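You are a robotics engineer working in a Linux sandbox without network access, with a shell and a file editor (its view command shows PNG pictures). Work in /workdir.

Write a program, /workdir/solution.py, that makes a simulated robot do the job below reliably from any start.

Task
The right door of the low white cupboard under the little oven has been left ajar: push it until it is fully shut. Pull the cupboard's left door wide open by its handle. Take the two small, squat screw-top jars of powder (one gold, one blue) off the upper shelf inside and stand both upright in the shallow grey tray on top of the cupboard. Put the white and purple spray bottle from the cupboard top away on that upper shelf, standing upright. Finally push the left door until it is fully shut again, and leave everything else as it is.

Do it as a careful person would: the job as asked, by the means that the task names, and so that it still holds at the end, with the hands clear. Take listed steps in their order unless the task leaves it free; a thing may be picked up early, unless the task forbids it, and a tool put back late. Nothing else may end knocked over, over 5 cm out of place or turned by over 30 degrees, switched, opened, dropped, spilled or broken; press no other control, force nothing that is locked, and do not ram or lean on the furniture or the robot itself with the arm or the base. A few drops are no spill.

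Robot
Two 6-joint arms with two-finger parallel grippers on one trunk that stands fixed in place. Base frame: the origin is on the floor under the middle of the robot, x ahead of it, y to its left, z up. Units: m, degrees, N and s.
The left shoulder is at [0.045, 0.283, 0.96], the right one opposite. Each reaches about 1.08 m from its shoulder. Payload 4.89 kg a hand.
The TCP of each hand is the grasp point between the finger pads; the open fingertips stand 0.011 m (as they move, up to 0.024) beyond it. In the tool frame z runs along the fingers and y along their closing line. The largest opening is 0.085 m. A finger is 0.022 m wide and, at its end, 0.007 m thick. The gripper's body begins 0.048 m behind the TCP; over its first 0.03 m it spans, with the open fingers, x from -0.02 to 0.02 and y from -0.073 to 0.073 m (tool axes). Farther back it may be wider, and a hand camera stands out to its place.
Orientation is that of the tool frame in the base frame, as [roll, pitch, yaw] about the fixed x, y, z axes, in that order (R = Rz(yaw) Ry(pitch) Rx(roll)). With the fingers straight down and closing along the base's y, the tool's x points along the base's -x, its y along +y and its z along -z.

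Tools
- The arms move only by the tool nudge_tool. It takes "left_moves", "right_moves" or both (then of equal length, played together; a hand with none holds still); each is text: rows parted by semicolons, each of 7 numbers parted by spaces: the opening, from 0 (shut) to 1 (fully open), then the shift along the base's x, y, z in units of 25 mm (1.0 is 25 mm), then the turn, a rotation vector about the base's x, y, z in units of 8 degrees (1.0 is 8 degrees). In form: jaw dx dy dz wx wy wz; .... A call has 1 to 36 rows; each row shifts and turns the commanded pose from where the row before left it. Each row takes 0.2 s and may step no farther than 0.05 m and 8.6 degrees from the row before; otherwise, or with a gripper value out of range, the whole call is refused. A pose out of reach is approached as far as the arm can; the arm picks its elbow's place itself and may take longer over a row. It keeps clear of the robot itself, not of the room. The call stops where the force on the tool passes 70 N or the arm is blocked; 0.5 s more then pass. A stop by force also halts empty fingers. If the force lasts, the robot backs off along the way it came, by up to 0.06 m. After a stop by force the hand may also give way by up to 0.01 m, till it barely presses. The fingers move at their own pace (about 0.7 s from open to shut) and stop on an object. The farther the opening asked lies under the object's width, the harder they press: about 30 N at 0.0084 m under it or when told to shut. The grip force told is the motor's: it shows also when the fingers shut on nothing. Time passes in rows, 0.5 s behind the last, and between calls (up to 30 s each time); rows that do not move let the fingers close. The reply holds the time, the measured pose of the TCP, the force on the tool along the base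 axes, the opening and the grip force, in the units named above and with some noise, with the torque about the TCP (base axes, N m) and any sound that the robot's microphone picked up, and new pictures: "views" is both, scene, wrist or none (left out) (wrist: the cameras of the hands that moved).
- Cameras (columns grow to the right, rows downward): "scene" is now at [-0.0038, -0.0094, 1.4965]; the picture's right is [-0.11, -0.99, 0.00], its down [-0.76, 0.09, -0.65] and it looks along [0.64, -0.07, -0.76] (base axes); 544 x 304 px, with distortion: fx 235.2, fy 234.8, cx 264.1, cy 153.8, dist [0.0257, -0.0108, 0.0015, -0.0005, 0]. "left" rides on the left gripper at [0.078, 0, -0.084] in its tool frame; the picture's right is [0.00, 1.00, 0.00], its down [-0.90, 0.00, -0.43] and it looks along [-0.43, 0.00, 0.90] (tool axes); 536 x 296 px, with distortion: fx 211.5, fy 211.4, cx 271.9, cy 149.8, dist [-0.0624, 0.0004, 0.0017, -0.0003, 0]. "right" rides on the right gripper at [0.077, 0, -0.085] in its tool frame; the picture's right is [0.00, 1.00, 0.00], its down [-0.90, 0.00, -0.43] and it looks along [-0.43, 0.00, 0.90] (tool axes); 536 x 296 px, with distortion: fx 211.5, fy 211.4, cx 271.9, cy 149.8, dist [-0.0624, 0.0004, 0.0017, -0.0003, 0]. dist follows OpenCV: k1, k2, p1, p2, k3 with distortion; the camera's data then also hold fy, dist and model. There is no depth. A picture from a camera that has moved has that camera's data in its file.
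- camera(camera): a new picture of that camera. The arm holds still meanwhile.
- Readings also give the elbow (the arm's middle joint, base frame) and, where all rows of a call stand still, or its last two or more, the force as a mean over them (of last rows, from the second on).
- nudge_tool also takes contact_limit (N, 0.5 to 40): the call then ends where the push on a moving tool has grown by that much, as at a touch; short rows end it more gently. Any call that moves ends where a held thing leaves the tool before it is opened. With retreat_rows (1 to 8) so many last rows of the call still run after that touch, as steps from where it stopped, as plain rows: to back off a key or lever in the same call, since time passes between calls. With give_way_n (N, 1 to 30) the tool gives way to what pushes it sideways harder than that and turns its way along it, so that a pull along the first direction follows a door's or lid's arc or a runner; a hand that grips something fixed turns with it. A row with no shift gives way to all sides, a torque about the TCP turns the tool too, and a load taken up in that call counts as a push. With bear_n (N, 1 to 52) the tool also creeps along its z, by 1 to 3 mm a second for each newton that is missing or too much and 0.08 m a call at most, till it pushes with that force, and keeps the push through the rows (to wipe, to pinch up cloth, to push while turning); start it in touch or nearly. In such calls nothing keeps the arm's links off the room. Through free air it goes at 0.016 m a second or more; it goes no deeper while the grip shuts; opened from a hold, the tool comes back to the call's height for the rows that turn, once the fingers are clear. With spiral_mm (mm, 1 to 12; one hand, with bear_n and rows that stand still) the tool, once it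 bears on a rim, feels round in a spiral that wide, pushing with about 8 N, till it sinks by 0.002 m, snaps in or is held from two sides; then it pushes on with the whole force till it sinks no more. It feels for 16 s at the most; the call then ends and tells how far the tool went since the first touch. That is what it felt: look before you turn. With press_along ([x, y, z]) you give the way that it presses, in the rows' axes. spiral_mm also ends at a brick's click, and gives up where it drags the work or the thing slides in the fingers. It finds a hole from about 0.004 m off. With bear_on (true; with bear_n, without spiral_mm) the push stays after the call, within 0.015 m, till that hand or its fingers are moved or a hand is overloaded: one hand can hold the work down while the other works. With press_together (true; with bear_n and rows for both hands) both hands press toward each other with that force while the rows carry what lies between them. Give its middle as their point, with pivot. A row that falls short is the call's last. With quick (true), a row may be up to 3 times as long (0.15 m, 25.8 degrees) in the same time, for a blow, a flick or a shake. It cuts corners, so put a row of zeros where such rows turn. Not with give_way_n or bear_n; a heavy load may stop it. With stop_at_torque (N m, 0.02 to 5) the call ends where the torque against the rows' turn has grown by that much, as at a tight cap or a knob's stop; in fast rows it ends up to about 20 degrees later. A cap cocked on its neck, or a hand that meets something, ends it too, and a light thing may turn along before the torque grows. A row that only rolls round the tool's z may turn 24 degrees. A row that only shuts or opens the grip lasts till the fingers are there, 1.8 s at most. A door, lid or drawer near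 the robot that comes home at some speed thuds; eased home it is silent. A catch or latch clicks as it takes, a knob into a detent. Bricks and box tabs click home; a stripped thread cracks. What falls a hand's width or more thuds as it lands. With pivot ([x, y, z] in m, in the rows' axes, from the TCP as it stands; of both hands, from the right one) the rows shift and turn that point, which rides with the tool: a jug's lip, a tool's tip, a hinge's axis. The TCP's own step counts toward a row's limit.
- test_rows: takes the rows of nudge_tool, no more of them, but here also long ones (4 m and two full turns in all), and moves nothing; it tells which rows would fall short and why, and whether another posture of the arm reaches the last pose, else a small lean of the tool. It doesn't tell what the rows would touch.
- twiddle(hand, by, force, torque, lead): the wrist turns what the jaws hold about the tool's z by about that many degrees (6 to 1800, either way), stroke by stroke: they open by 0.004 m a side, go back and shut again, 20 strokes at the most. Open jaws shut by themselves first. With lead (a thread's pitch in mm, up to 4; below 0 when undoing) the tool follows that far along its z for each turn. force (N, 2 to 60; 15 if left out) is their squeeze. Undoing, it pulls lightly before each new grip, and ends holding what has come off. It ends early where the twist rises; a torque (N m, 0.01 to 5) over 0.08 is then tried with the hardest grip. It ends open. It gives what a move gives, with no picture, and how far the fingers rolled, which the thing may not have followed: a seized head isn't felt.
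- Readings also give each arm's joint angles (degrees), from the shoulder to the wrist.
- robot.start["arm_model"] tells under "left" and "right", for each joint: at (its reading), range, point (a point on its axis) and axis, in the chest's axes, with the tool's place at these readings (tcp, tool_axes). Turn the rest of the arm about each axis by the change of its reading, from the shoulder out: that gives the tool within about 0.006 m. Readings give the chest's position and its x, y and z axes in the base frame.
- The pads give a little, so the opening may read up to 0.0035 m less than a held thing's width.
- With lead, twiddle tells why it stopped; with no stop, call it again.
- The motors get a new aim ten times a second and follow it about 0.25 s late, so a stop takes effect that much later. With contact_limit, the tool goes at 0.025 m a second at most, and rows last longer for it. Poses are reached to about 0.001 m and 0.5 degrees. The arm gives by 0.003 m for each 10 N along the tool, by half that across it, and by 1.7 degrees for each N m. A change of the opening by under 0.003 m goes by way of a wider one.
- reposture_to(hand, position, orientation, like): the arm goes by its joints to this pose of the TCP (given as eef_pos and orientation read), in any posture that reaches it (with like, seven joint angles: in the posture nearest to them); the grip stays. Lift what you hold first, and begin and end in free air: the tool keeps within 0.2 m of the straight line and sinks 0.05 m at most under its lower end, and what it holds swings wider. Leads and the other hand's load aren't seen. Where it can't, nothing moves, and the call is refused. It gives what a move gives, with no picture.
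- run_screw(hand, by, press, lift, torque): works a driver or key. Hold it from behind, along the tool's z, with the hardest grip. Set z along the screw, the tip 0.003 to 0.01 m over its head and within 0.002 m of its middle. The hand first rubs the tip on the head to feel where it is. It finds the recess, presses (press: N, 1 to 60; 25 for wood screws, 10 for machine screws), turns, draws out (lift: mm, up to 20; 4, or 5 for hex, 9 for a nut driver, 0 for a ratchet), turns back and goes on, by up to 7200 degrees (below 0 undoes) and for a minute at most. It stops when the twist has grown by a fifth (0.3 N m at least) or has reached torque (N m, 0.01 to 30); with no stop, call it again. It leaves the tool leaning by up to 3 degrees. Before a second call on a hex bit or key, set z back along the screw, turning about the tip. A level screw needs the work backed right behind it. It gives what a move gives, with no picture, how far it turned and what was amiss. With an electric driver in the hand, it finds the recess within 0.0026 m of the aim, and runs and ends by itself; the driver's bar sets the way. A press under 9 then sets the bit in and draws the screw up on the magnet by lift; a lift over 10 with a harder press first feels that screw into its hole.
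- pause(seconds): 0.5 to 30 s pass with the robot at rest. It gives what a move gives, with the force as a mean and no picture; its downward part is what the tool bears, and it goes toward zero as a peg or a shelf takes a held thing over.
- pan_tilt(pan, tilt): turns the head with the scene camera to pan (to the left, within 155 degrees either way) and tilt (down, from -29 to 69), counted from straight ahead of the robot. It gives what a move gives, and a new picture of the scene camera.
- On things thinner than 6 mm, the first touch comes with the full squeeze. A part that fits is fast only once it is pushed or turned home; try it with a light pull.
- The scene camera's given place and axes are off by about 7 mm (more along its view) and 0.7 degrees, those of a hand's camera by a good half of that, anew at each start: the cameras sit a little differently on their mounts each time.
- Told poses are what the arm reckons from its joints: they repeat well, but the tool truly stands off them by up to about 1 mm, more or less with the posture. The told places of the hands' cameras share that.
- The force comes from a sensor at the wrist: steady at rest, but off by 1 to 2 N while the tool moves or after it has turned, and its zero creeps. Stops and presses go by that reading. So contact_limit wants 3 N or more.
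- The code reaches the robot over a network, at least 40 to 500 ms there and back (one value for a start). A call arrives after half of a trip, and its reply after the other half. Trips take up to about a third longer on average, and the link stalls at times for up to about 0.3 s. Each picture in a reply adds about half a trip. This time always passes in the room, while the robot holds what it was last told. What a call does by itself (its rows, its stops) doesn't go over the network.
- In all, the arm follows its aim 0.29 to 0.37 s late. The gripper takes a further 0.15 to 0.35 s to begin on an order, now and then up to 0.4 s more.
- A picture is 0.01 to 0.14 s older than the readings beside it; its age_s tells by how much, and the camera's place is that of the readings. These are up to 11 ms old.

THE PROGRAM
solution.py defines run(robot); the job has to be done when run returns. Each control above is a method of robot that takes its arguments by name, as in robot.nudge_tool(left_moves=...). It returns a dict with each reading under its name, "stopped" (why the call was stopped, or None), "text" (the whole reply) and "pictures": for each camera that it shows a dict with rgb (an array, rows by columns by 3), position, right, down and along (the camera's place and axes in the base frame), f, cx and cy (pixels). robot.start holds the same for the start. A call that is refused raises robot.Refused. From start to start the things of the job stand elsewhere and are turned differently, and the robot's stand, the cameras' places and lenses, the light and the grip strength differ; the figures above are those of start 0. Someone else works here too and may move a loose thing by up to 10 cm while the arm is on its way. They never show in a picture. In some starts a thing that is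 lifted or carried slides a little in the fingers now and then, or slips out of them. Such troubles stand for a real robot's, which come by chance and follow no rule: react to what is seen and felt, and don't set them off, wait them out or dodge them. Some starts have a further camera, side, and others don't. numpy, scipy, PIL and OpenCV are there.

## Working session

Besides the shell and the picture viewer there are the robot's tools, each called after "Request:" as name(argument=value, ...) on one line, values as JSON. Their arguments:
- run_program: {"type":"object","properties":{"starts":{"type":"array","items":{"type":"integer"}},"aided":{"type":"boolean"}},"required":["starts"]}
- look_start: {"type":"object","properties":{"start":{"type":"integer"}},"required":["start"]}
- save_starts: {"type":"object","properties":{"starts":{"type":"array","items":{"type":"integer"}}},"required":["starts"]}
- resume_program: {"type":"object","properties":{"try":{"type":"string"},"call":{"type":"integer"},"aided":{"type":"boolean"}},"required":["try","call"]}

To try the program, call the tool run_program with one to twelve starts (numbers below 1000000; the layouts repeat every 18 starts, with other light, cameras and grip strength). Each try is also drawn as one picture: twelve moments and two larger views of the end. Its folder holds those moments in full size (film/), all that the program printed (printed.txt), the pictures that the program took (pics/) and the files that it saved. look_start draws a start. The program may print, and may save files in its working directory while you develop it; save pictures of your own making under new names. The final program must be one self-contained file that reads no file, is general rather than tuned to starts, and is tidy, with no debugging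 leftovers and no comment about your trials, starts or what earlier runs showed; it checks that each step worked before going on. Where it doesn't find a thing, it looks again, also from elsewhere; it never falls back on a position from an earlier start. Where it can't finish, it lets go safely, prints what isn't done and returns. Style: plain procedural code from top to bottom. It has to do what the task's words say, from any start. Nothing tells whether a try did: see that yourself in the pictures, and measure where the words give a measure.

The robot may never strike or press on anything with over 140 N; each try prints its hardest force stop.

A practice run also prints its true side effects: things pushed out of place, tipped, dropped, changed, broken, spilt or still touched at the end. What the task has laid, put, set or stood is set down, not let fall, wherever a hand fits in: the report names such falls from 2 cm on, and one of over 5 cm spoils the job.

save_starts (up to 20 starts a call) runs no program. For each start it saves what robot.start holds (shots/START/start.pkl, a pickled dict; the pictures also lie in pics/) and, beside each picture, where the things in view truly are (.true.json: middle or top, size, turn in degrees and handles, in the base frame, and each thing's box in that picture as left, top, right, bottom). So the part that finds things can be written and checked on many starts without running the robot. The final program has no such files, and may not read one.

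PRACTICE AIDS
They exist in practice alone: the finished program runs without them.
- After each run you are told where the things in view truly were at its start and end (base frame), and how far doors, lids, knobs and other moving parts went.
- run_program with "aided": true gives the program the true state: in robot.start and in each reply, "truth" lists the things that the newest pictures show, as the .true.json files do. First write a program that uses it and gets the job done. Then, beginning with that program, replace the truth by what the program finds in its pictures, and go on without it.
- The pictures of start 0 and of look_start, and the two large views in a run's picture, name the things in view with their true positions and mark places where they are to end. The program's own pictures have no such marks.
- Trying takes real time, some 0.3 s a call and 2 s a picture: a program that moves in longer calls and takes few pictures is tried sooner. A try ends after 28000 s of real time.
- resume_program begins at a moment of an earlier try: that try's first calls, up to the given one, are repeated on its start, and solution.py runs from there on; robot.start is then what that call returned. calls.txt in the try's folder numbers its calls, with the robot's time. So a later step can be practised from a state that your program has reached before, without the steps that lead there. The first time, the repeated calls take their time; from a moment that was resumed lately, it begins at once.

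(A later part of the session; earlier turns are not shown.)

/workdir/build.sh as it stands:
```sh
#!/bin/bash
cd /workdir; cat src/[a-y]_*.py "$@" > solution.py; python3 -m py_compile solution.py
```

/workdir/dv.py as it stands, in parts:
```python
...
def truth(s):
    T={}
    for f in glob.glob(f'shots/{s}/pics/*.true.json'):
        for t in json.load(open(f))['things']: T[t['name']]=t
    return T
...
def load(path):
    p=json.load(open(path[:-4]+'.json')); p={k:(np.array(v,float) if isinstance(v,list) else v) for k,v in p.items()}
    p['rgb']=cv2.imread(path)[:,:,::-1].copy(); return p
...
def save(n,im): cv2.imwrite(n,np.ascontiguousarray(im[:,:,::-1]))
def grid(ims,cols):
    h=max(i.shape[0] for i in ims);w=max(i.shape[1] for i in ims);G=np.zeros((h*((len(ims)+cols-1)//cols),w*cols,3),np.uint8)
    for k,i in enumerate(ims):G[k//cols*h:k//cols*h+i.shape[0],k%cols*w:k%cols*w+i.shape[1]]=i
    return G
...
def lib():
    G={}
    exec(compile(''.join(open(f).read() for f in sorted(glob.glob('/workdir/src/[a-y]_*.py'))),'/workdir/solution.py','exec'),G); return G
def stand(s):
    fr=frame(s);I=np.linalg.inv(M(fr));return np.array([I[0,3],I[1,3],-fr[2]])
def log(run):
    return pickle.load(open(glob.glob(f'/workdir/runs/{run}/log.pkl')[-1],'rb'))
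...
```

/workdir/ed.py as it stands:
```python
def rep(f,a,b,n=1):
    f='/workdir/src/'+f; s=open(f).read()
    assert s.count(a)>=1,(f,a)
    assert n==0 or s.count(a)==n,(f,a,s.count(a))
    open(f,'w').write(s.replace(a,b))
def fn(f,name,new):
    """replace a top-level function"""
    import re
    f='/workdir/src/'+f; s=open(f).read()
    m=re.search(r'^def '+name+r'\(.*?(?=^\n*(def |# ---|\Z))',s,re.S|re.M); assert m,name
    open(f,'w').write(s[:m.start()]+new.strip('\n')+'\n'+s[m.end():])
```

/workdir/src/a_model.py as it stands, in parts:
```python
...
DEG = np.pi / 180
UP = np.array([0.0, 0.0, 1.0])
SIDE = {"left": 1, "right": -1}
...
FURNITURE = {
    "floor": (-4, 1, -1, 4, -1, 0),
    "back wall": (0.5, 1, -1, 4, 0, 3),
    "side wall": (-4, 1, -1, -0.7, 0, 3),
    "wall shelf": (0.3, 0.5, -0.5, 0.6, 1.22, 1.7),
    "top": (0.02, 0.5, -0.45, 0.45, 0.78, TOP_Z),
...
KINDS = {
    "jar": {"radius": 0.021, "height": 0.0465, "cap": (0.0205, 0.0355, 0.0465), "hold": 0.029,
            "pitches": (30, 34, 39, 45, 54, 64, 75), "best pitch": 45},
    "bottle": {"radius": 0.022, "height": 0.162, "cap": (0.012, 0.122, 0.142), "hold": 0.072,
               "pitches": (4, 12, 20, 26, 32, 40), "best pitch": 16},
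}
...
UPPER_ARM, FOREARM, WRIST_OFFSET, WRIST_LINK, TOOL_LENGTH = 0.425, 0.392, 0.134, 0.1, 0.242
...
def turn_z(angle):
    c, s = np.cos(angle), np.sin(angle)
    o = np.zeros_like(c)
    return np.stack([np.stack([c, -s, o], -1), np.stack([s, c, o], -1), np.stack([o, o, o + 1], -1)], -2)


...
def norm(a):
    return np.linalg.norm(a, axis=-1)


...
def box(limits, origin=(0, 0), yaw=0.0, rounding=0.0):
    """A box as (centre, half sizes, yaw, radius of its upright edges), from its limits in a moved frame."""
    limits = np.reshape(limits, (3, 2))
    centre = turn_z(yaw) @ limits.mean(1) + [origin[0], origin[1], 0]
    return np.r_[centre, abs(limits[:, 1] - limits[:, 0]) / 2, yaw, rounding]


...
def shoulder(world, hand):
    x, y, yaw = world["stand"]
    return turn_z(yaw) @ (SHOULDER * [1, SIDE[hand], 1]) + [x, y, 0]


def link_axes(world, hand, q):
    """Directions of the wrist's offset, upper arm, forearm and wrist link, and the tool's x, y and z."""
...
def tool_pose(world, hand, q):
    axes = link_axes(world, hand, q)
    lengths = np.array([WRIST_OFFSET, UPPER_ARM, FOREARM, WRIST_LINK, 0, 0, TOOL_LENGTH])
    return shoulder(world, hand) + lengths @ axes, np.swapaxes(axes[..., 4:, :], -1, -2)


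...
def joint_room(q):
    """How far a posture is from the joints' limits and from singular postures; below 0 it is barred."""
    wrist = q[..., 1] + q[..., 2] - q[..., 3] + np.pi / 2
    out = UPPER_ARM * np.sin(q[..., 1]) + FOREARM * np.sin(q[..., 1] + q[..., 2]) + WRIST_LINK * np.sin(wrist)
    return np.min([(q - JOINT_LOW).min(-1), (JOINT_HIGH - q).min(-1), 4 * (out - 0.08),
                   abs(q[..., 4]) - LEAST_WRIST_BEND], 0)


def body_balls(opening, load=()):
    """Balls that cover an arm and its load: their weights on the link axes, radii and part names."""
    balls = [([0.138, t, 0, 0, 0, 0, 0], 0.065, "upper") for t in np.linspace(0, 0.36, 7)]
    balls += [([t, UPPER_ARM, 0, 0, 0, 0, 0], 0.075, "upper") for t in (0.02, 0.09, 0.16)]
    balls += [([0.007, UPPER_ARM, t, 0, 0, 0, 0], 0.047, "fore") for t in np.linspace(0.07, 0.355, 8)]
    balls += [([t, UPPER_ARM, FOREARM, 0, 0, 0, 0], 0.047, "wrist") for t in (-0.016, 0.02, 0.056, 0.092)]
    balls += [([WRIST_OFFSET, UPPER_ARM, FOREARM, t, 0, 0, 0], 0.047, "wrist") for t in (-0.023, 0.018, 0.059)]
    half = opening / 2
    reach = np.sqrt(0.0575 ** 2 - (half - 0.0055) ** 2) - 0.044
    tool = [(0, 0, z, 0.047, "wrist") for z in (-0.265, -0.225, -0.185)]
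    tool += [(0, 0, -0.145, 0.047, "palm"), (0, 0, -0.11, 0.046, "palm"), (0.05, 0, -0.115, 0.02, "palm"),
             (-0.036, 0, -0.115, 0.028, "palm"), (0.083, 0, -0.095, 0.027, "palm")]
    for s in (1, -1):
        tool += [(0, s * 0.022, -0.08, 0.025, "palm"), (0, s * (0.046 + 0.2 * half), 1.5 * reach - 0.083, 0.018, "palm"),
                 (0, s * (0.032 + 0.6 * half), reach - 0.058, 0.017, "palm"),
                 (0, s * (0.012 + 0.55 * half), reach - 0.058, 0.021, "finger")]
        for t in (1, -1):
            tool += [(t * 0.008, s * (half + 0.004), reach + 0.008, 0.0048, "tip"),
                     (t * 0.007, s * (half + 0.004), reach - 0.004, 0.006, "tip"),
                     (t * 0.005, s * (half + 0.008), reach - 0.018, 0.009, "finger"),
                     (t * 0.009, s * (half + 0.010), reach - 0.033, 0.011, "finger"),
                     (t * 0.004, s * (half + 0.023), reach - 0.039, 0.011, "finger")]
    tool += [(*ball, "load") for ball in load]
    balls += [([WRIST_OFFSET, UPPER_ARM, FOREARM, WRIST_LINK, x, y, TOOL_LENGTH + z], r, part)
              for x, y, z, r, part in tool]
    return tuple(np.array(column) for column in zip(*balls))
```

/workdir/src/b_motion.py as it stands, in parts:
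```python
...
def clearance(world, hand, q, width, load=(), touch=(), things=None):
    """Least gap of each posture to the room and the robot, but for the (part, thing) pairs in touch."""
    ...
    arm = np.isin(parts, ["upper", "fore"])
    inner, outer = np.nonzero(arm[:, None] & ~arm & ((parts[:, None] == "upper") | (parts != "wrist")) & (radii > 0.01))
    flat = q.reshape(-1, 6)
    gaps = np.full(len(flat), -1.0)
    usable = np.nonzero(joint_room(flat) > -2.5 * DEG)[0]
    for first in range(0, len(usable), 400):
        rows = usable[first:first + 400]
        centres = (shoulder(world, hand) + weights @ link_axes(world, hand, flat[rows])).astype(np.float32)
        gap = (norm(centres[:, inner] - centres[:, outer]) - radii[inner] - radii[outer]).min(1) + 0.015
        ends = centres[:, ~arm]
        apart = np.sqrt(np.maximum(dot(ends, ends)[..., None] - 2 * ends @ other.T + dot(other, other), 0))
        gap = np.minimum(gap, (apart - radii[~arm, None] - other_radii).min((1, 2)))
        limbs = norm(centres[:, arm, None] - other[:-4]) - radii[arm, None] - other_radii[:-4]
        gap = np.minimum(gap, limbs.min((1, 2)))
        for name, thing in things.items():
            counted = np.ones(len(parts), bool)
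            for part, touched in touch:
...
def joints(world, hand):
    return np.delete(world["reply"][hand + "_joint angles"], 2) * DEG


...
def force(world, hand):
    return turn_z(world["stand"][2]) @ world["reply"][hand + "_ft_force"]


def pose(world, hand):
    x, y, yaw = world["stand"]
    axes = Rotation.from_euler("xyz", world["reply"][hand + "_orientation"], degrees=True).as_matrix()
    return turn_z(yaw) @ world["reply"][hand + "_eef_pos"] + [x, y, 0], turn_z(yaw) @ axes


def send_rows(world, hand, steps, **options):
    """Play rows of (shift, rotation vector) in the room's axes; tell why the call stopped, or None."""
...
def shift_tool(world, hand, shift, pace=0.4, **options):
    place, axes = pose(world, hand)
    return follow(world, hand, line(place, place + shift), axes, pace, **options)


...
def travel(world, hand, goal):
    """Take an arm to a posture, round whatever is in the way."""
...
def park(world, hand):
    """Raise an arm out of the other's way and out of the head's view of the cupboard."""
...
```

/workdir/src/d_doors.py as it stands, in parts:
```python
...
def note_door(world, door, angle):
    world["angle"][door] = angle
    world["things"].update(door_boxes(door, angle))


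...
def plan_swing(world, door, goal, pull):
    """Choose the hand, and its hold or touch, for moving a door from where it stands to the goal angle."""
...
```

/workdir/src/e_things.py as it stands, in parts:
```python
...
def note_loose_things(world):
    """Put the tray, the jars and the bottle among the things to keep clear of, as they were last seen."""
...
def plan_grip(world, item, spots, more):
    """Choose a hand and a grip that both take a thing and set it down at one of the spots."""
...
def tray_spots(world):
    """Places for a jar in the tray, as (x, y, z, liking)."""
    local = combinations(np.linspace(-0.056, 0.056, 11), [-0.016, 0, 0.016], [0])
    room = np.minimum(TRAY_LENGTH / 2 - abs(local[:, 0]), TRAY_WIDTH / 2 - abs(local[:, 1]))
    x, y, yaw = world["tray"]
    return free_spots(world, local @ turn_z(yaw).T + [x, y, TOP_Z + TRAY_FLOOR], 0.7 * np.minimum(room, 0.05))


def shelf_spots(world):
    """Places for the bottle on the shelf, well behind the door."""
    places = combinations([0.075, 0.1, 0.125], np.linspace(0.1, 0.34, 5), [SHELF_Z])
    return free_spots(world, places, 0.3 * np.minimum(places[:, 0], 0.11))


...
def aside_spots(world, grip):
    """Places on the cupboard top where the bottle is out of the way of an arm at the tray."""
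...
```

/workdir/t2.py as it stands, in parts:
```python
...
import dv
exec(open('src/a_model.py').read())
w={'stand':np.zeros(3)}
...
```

```bash
cd /workdir && python3 - <<'E'
from ed import *
rep('a_model.py','''[([0.138, t, 0, 0, 0, 0, 0], 0.065, "upper") for t in np.linspace(0, 0.36, 7)]
    balls += [([t, UPPER_ARM, 0, 0, 0, 0, 0], 0.075, "upper") for t in (0.02, 0.09, 0.16)]
    balls += [([0.007, UPPER_ARM, t, 0, 0, 0, 0], 0.047, "fore") for t in np.linspace(0.07, 0.355, 8)]
    balls += [([t, UPPER_ARM, FOREARM, 0, 0, 0, 0], 0.047, "wrist") for t in (-0.016, 0.02, 0.056, 0.092)]''',
'''[([0.138, t, 0, 0, 0, 0, 0], 0.078, "upper") for t in np.linspace(0, 0.36, 7)]
    balls += [([t, UPPER_ARM, 0, 0, 0, 0, 0], 0.078, "upper") for t in (0.02, 0.085, 0.15)]
    balls += [([0.007, UPPER_ARM, t, 0, 0, 0, 0], 0.068, "fore") for t in np.linspace(0.06, FOREARM, 9)]
    balls += [([t, UPPER_ARM, FOREARM, 0, 0, 0, 0], 0.047, "wrist") for t in (0.056, 0.092)]''')
rep('b_motion.py',".min(1) + 0.015",".min(1) + 0.02")
E
cat > /tmp/p.py <<'E'

def run(robot):
    import pickle
    w={'robot':robot,'stand':np.array([-.792,.4805,0]),'reply':robot.start,'things':{n:box(l) for n,l in FURNITURE.items()},'angle':{},'load':{'left':(),'right':()},'rng':np.random.default_rng(0),'jaw':{'left':.085,'right':.085},'rest':{},'items':[]}
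    w['things']['loose stuff']=box((.02,.45,.05,.45,.8,.97))
    note_door(w,'left',0.);note_door(w,'right',20*DEG)
    h='right';rng=w['rng'];park(w,'left');park(w,h)
    W,rad,part=body_balls(.085)
    Q=rng.uniform([-30,20,30,-50,20,-170],[30,100,150,260,160,170],(400000,6))*DEG
    keep=[]
    for q in np.split(Q,100):
        C=shoulder(w,h)+W@link_axes(w,h,q);x=C[...,0]+rad;k=x.argmax(1);c=C[np.arange(len(q)),k]
        ok=(abs(x.max(1)+.035)<.006)&(c[:,1]>.12)&(c[:,1]<.42)&(c[:,2]<.76)&np.isin(part[k],['wrist','palm','fore'])
        keep+=[(a,b) for a,b in zip(k[ok],q[ok])]
    g=clearance(w,h,np.array([q for k,q in keep]),.085);keep=[(k,q) for (k,q),a in zip(keep,g) if a>.027 and joint_room(q)>.15]
    todo=[]
    for k in sorted({k for k,q in keep}): todo+=[q for a,q in keep if a==k][:5]
    out=[]
    while todo:
        q=todo.pop(int(np.argmin([norm(a-joints(w,h)) for a in todo])))
        try: travel(w,h,q)
        except Failed as e: print(e);continue
        p0=pose(w,h)[0];f0=force(w,h)
        for i in range(35):
            st=send_rows(w,h,[np.r_[.002,0,0,0,0,0]]);t=[l for l in w['reply']['text'].split('\n') if 'leant' in l]
            if t or st or norm(force(w,h)-f0)>3: break
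        x=(shoulder(w,h)+W@link_axes(w,h,joints(w,h)))[:,0]+rad
        out.append((joints(w,h),t,int(x.argmax()),-x.max()))
        shift_tool(w,h,p0-pose(w,h)[0])
        pickle.dump(out,open('probe.pkl','wb'))
    for k in sorted({o[2] for o in out}): print(k,part[k],(W[k]-[0,.425,.392,0,0,0,0]).round(3).tolist(),[(round(o[3]*1000),o[1][0].split()[2][0] if o[1] else '') for o in out if o[2]==k])
E
./build.sh /tmp/p.py
```

```text
(no output)
```

Request:
run_program(starts=[3], aided=true)

```text
start 3: the program ran to its end; ended at 584 s after 476 calls; force stops 0; side effects: none; picture: runs/009_start3/film.png
truly, at the start (base frame, m): right cupboard door middle [0.723, -0.715, 0.441], turned to 20.0 degrees (shut 0.0, open 108.0); left cupboard door middle [0.801, -0.256, 0.441], turned to 0.0 degrees (shut 0.0, open 108.0); drying tray middle [1.112, -0.326, 0.811], turned -1.0 degrees; mould release spray middle [0.987, -0.066, 0.87], turned 45.0 degrees; top cupboard shelf top [1.049, -0.48, 0.449], turned -90.0 degrees; cordless glue gun middle [0.553, 0.195, 0.766], turned -70.0 degrees; glue gun trigger middle [0.56, 0.203, 0.766], turned to -0.0 degrees (shut 0.0, open 20.0); spray button middle [0.987, -0.066, 0.954], slid to -0.0 (shut 0.0, open 0.007)
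truly, at the end (base frame, m): right cupboard door middle [0.723, -0.715, 0.441], turned to 20.0 degrees (shut 0.0, open 108.0); left cupboard door middle [0.801, -0.256, 0.441], turned to -0.0 degrees (shut 0.0, open 108.0); drying tray middle [1.112, -0.326, 0.811], turned -1.0 degrees; mould release spray middle [0.987, -0.066, 0.87], turned 45.0 degrees; safety goggles middle [0.949, -0.619, 0.486], turned -90.0 degrees
truly, parts that move: right cupboard door turns from 0 (shut) to 108 (open) degrees: 20 at the start, 20 to 20 on the way, 20 at the end; left cupboard door turns from 0 (shut) to 108 (open) degrees: 0 at the start, 0 to 0 on the way, -0 at the end; glue gun trigger turns from 0 (shut) to 20 (open) degrees: -0 at the start, -0 to -0 on the way, -0 at the end; spray button slides from 0 (shut) to 7 (open) mm: -0 at the start, -0 to -0 on the way, -0 at the end; top steel cabinet drawer slides from 0 (shut) to 315 (open) mm: 0 at the start, 0 to 0 on the way, 0 at the end; second steel cabinet drawer slides from 0 (shut) to 315 (open) mm: 0 at the start, 0 to 0 on the way, 0 at the end; third steel cabinet drawer slides from 0 (shut) to 315 (open) mm: 0 at the start, 0 to 0 on the way, 0 at the end; fourth steel cabinet drawer slides from 0 (shut) to 315 (open) mm: 0 at the start, 0 to 0 on the way, 0 at the end
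18 fore [0.007, 0.0, 0.0, 0.0, 0.0, 0.0, 0.0] [(-3, 'f'), (-3, 'f'), (-4, 'f'), (-3, 'f'), (-4, 'f')]
24 wrist [0.134, 0.0, 0.0, 0.1, 0.0, 0.0, -0.023] [(-7, 'w'), (-5, 'w'), (-7, 'w'), (-6, 'w'), (-7, 'w')]
30 palm [0.134, 0.0, 0.0, 0.1, -0.036, 0.0, 0.127] [(-3, ''), (0, ''), (-7, ''), (-9, ''), (-11, '')]
31 palm [0.134, 0.0, 0.0, 0.1, 0.083, 0.0, 0.147] [(-10, ''), (-13, ''), (-8, ''), (-13, ''), (-12, '')]
```

```bash
cd /workdir && sed -i 's/0.068, "fore"/0.066, "fore"/' src/a_model.py && cat t3.py && time python3 t3.py $(seq 0 17) 2>&1 | tail -60
```

```text
from dv import *
import dv,time
globals().update(lib())
for s,nb in [(s,nb) for s in (3,) for nb in (0,)]:
    d=pickle.load(open(f'shots/{s}/start.pkl','rb'));T=truth(s);st=dv.stand(s)
    w={'stand':st,'reply':d,'things':{n:box(l) for n,l in FURNITURE.items()},'angle':{},'load':{'left':(),'right':()},'rng':np.random.default_rng(0)}
    for h in SIDE: d[h+'_joint angles']=[-10,-30,0,70,40,90,0]
    R=lambda c:turn_z(st[2])@c+[st[0],st[1],0]
    note_door(w,'left',95*DEG);note_door(w,'right',0*DEG)
    w['tray']=np.r_[R(T['drying tray']['centre'])[:2],T['drying tray']['yaw']*DEG+st[2]]
    w['items']=[{'kind':'jar','foot':np.array([.05,y,.449]),'axis':UP} for y in(.16,.26)]+[{'kind':'bottle','foot':R(T['mould release spray']['centre'])-.07*UP,'axis':UP}]
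    if nb: w['items'].pop()
    for i,it in enumerate(w['items'][:2]):
        note_loose_things(w);t=time.time()
        g=plan_grip(w,it,tray_spots(w) if i<2 else shelf_spots(w),i==0)
        print(s,'nobottle'*nb,i,g and (g['hand'],int(g['branch']),int(g['flip']),round(g['pitch']/DEG),np.r_[g['info']].round(3)),round(time.time()-t,1))
        if g: it['foot']=g['info'][2][:3]
Traceback (most recent call last):
  File "/workdir/t3.py", line 16, in <module>
    print(s,'nobottle'*nb,i,g and (g['hand'],int(g['branch']),int(g['flip']),round(g['pitch']/DEG),np.r_[g['info']].round(3)),round(time.time()-t,1))
                                                                                                         ~^^^^^^^^
KeyError: 'info'
real	0m1.700s
user	0m1.672s
sys	0m0.129s
```

```bash
cd /workdir && cat > t3.py <<'E'
from dv import *
import dv,time,sys
globals().update(lib())
def mk(s,ang=94):
    d=pickle.load(open(f'shots/{s}/start.pkl','rb'));T=truth(s);st=dv.stand(s)
    w={'stand':st,'reply':d,'things':{n:box(l) for n,l in FURNITURE.items()},'angle':{},'load':{'left':(),'right':()},'rng':np.random.default_rng(0)}
    for h in SIDE: d[h+'_joint angles']=[-10,-30,0,70,40,90,0]
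    R=lambda c:turn_z(st[2])@c+[st[0],st[1],0]
    note_door(w,'left',ang*DEG);note_door(w,'right',0*DEG)
    w['tray']=np.r_[R(T['drying tray']['centre'])[:2],T['drying tray']['yaw']*DEG+st[2]]
    w['items']=[{'kind':'jar','foot':np.array([.05,y,.449]),'axis':UP} for y in(.16,.26)]+[{'kind':'bottle','foot':R(T['mould release spray']['centre'])-.07*UP,'axis':UP}]
    note_loose_things(w);return w
def sh(g): return g and (g['hand'][0],int(g['branch']),int(g['flip']),round(g['pitch']/DEG),round(g['score']*1000))
def foot(w,g): return tool_pose(w,g['hand'],g['put'][1])[0]-KINDS[g['kind']]['hold']*UP
if __name__=='__main__':
  for s in map(int,sys.argv[1:]):
    w=mk(s);o=[s,w['stand'].round(2),w['tray'].round(2),w['items'][2]['foot'][:2].round(2)];b=w['items'][2]
    note_door(w,'left',0.)
    for gl in (94,90,85,80,75,70):
        sw=plan_swing(w,'left',gl*DEG,True)
        if sw: break
    note_door(w,'left',gl*DEG);ps=plan_swing(w,'left',0,False)
    o+=[gl,sw and sw['hand'][0],ps and ps['hand'][0]]
    for i,it in enumerate(w['items'][:2]):
        note_loose_things(w)
        g=plan_grip(w,it,tray_spots(w),i==0)
        w2=dict(w,items=w['items'][:2]);note_loose_things(w2);g2=plan_grip(w2,it,tray_spots(w2),i==0)
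        if g2 and (not g or g['score']<g2['score']-.012):
            gb=plan_grip(w,b,aside_spots(w2,g2),False);o+=['aside',sh(gb)]
            if gb: b['foot']=foot(w,gb);note_loose_things(w);g=plan_grip(w,it,tray_spots(w),i==0)
        o.append(sh(g))
        if g: it['foot']=foot(w,g)
    note_loose_things(w);o.append(sh(plan_grip(w,b,shelf_spots(w),False)))
    print(*o,flush=True)
E
time (python3 t3.py $(seq 0 8) > /tmp/a & python3 t3.py $(seq 9 17) > /tmp/b; wait); cat /tmp/a /tmp/b
```

```text
0 [-0.74  0.13  0.  ] [ 0.24  0.38 -1.8 ] [0.06 0.37] 94 l l ('l', 1, 1, 64, 109) aside ('l', -1, 1, 12, 123) ('l', 1, 1, 54, 118) ('l', -1, 1, 12, 127)
1 [-0.79 -0.02  0.  ] [0.33 0.29 0.38] [0.16 0.22] 94 l l aside ('l', -1, 1, 20, 115) ('l', 1, 1, 39, 97) ('l', 1, 1, 54, 100) ('l', -1, 1, 12, 128)
2 [-0.99 -0.02 -0.79] [0.15 0.17 0.98] [0.19 0.33] 94 l l ('l', 1, 1, 54, 116) ('l', 1, 1, 54, 115) ('l', -1, 1, 20, 129)
3 [-0.79  0.48  0.  ] [ 0.32  0.15 -0.02] [0.19 0.41] 94 r r ('r', 1, 1, 39, 81) ('r', 1, 1, 54, 95) ('r', -1, 1, 12, 129)
4 [-0.79 -0.12  0.  ] [ 0.14  0.12 -0.84] [0.18 0.33] 94 l l ('l', 1, 1, 54, 116) ('l', 1, -1, 54, 103) ('l', -1, 1, 12, 129)
5 [-0.69 -0.12  0.  ] [ 0.28  0.24 -1.85] [0.22 0.4 ] 94 l l ('l', 1, 1, 54, 116) ('l', 1, 1, 45, 116) ('l', -1, 1, 12, 129)
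6 [-0.79  0.08  0.  ] [ 0.27  0.24 -0.99] [0.09 0.28] 94 l l aside ('l', 1, 1, 26, 117) ('l', 1, 1, 45, 111) ('l', 1, -1, 45, 98) ('l', -1, 1, 4, 117)
7 [-0.79  0.08  0.  ] [0.15 0.27 2.86] [0.16 0.39] 94 l l ('l', 1, 1, 54, 117) ('l', 1, 1, 54, 110) ('l', -1, 1, 12, 125)
8 [-0.69  0.13  0.  ] [ 0.21  0.16 -0.63] [0.09 0.32] 94 l l ('l', 1, 1, 64, 113) ('r', 1, 1, 64, 112) ('l', -1, 1, 12, 126)
9 [-0.79  0.08  0.  ] [0.29 0.28 2.76] [0.06 0.4 ] 94 l l aside ('l', -1, 1, 12, 119) ('l', 1, 1, 45, 105) ('l', 1, 1, 54, 98) ('l', -1, 1, 12, 127)
10 [-0.84  0.33  0.  ] [ 0.2   0.12 -1.17] [0.25 0.34] 94 r r ('r', 1, -1, 45, 104) ('r', 1, 1, 54, 106) None
11 [-0.69  0.13  0.  ] [ 0.13  0.23 -0.24] [0.06 0.38] 94 l l ('l', 1, 1, 45, 117) ('r', 1, 1, 64, 116) ('l', -1, 1, 12, 126)
12 [-0.64  0.23  0.  ] [0.09 0.27 0.33] [0.05 0.43] 90 l l ('l', 1, 1, 54, 117) ('r', 1, 1, 45, 116) ('r', -1, 1, 4, 124)
13 [-0.74  0.08  0.  ] [0.32 0.34 2.91] [0.08 0.33] 94 l l aside ('l', -1, 1, 12, 121) ('l', 1, 1, 45, 111) ('l', 1, 1, 54, 109) ('l', -1, 1, 12, 127)
14 [-0.79  0.08  0.  ] [ 0.22  0.22 -2.3 ] [0.05 0.37] 94 l l ('l', 1, 1, 45, 106) ('l', 1, 1, 45, 107) ('l', -1, 1, 12, 127)
15 [-0.84 -0.07  0.  ] [0.21 0.17 0.51] [0.27 0.34] 94 l l ('l', 1, 1, 45, 113) ('l', 1, 1, 54, 113) ('l', 1, -1, 40, 115)
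16 [-0.69  0.18  0.  ] [ 0.35  0.23 -1.78] [0.08 0.4 ] 94 l l aside ('l', 1, 1, 26, 112) ('l', 1, 1, 45, 99) ('l', 1, 1, 45, 96) ('l', -1, 1, 12, 122)
17 [-0.74  0.08  0.  ] [ 0.26  0.14 -3.04] [0.08 0.31] 94 l l ('l', 1, 1, 45, 103) ('l', 1, 1, 45, 99) ('l', -1, 1, 12, 127)
real	2m8.382s
user	4m12.868s
sys	0m2.092s
```

```bash
cd /workdir
cat > t5.py <<'E'
from dv import *
import dv
for s in range(18):
    d=pickle.load(open(f'shots/{s}/start.pkl','rb'));st=dv.stand(s)
    print(s,d['head pan, tilt'],round(np.degrees(np.arctan2(.1-st[1],.1-st[0])-st[2])),np.round(d['left_joint angles'])[[0,1,3]],np.round(d['right_joint angles'])[[0,1,3]],end=' | ')
L=log('005_start1')
print([(i,list(r['pictures']),nm.split('<')[-1]) for i,(n,k,r,nm) in enumerate(L) if r.get('pictures')])
print({k:(v if k!='rgb' else v.dtype) for k,v in L[0][2]['pictures']['scene'].items()})
ims=[]
for run in('005_start1','004_start2','005_start12'):
    L=log(run);P=[p['rgb'] for n,k,r,nm in L[1:] for c,p in r.get('pictures',{}).items()]
    ims+=P[:3]
save('v/a.png',grid(ims,3))
E
python3 t5.py
```

```text
0 [-6.5, 49.6] -2 [  6.  -2. 105.] [ 5. 13. 85.] | 1 [-8.4, 44.6] 8 [-17.  -5.  98.] [22. 15. 89.] | 2 [44.9, 40.3] 51 [-42. -28. 123.] [36. 15. 75.] | 3 [-23.7, 54.5] -23 [30. 33. 68.] [-39. -17. 113.] | 4 [20.4, 50.6] 14 [-23.  10.  96.] [21. 20. 82.] | 5 [18.8, 48.4] 15 [-29.   6. 104.] [24. 17. 86.] | 6 [-8.2, 55.5] 1 [-2. -2. 96.] [ 6. 13. 92.] | 7 [-21.6, 59.0] 1 [-4. 18. 80.] [20. 11. 86.] | 8 [-12.9, 49.7] -2 [-9. 16. 82.] [ 4.  4. 94.] | 9 [-16.1, 54.4] 1 [-13.   7.  96.] [16. 17. 87.] | 10 [4.8, 50.3] -14 [23. 30. 74.] [-25. -14. 116.] | 11 [-20.3, 53.4] -2 [-1. 12. 89.] [ 7.  6. 96.] | 12 [-22.4, 53.7] -10 [12. 10. 90.] [-0. 18. 85.] | 13 [-15.0, 52.7] 1 [-10.   3. 104.] [12. 10. 97.] |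 14 [-0.3, 46.2] 1 [-1. 13. 87.] [12.  2. 91.] | 15 [-2.6, 39.4] 10 [-18.   5.  97.] [18. 10. 91.] | 16 [-19.0, 56.6] -6 [ 6. 19. 80.] [-6. 10. 94.] | 17 [-0.6, 55.2] 1 [-14.   6.  92.] [11. 15. 85.] | [(0, ['scene', 'right', 'left', 'side'], ''), (3, ['scene'], 'rest'), (6, ['left'], 'close_look'), (10, ['right'], 'close_look'), (18, ['scene'], 'rest'), (34, ['scene'], 'rest'), (38, ['left'], 'close_look'), (44, ['left'], 'take'), (47, ['left'], 'take'), (49, ['left'], 'take'), (51, ['left'], 'put_down'), (56, ['left'], 'put_down'), (60, ['scene'], 'rest'), (63, ['left'], 'take'), (66, ['left'], 'take'), (68, ['left'], 'take'), (71, ['left'], 'put_down'), (76, ['left'], 'put_down'), (78, ['scene'], 'rest'), (82, ['left'], 'take'), (85, ['left'], 'take'), (87, ['left'], 'take'), (90, ['left'], 'put_down'), (95, ['left'], 'put_down'), (97, ['scene'], 'rest'), (102, ['left'], 'take'), (105, ['left'], 'take'), (107, ['left'], 'take'), (109, ['left'], 'put_down'), (114, ['left'], 'put_down'), (118, ['scene'], 'rest'), (131, ['scene'], 'rest')]
{'position': array([ 0.0005, -0.0128,  1.5039]), 'right': array([-0.1466, -0.9892,  0.    ]), 'down': array([-0.6943,  0.1029, -0.7123]), 'along': array([ 0.7046, -0.1044, -0.7019]), 'f': 254.4, 'cx': 264.1, 'cy': 153.8, 'fy': 254.0, 'dist': array([ 0.0257, -0.0108,  0.0015, -0.0005,  0.    ]), 'model': 'radial', 'age_s': 0.02, 'rgb': dtype('uint8')}
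```

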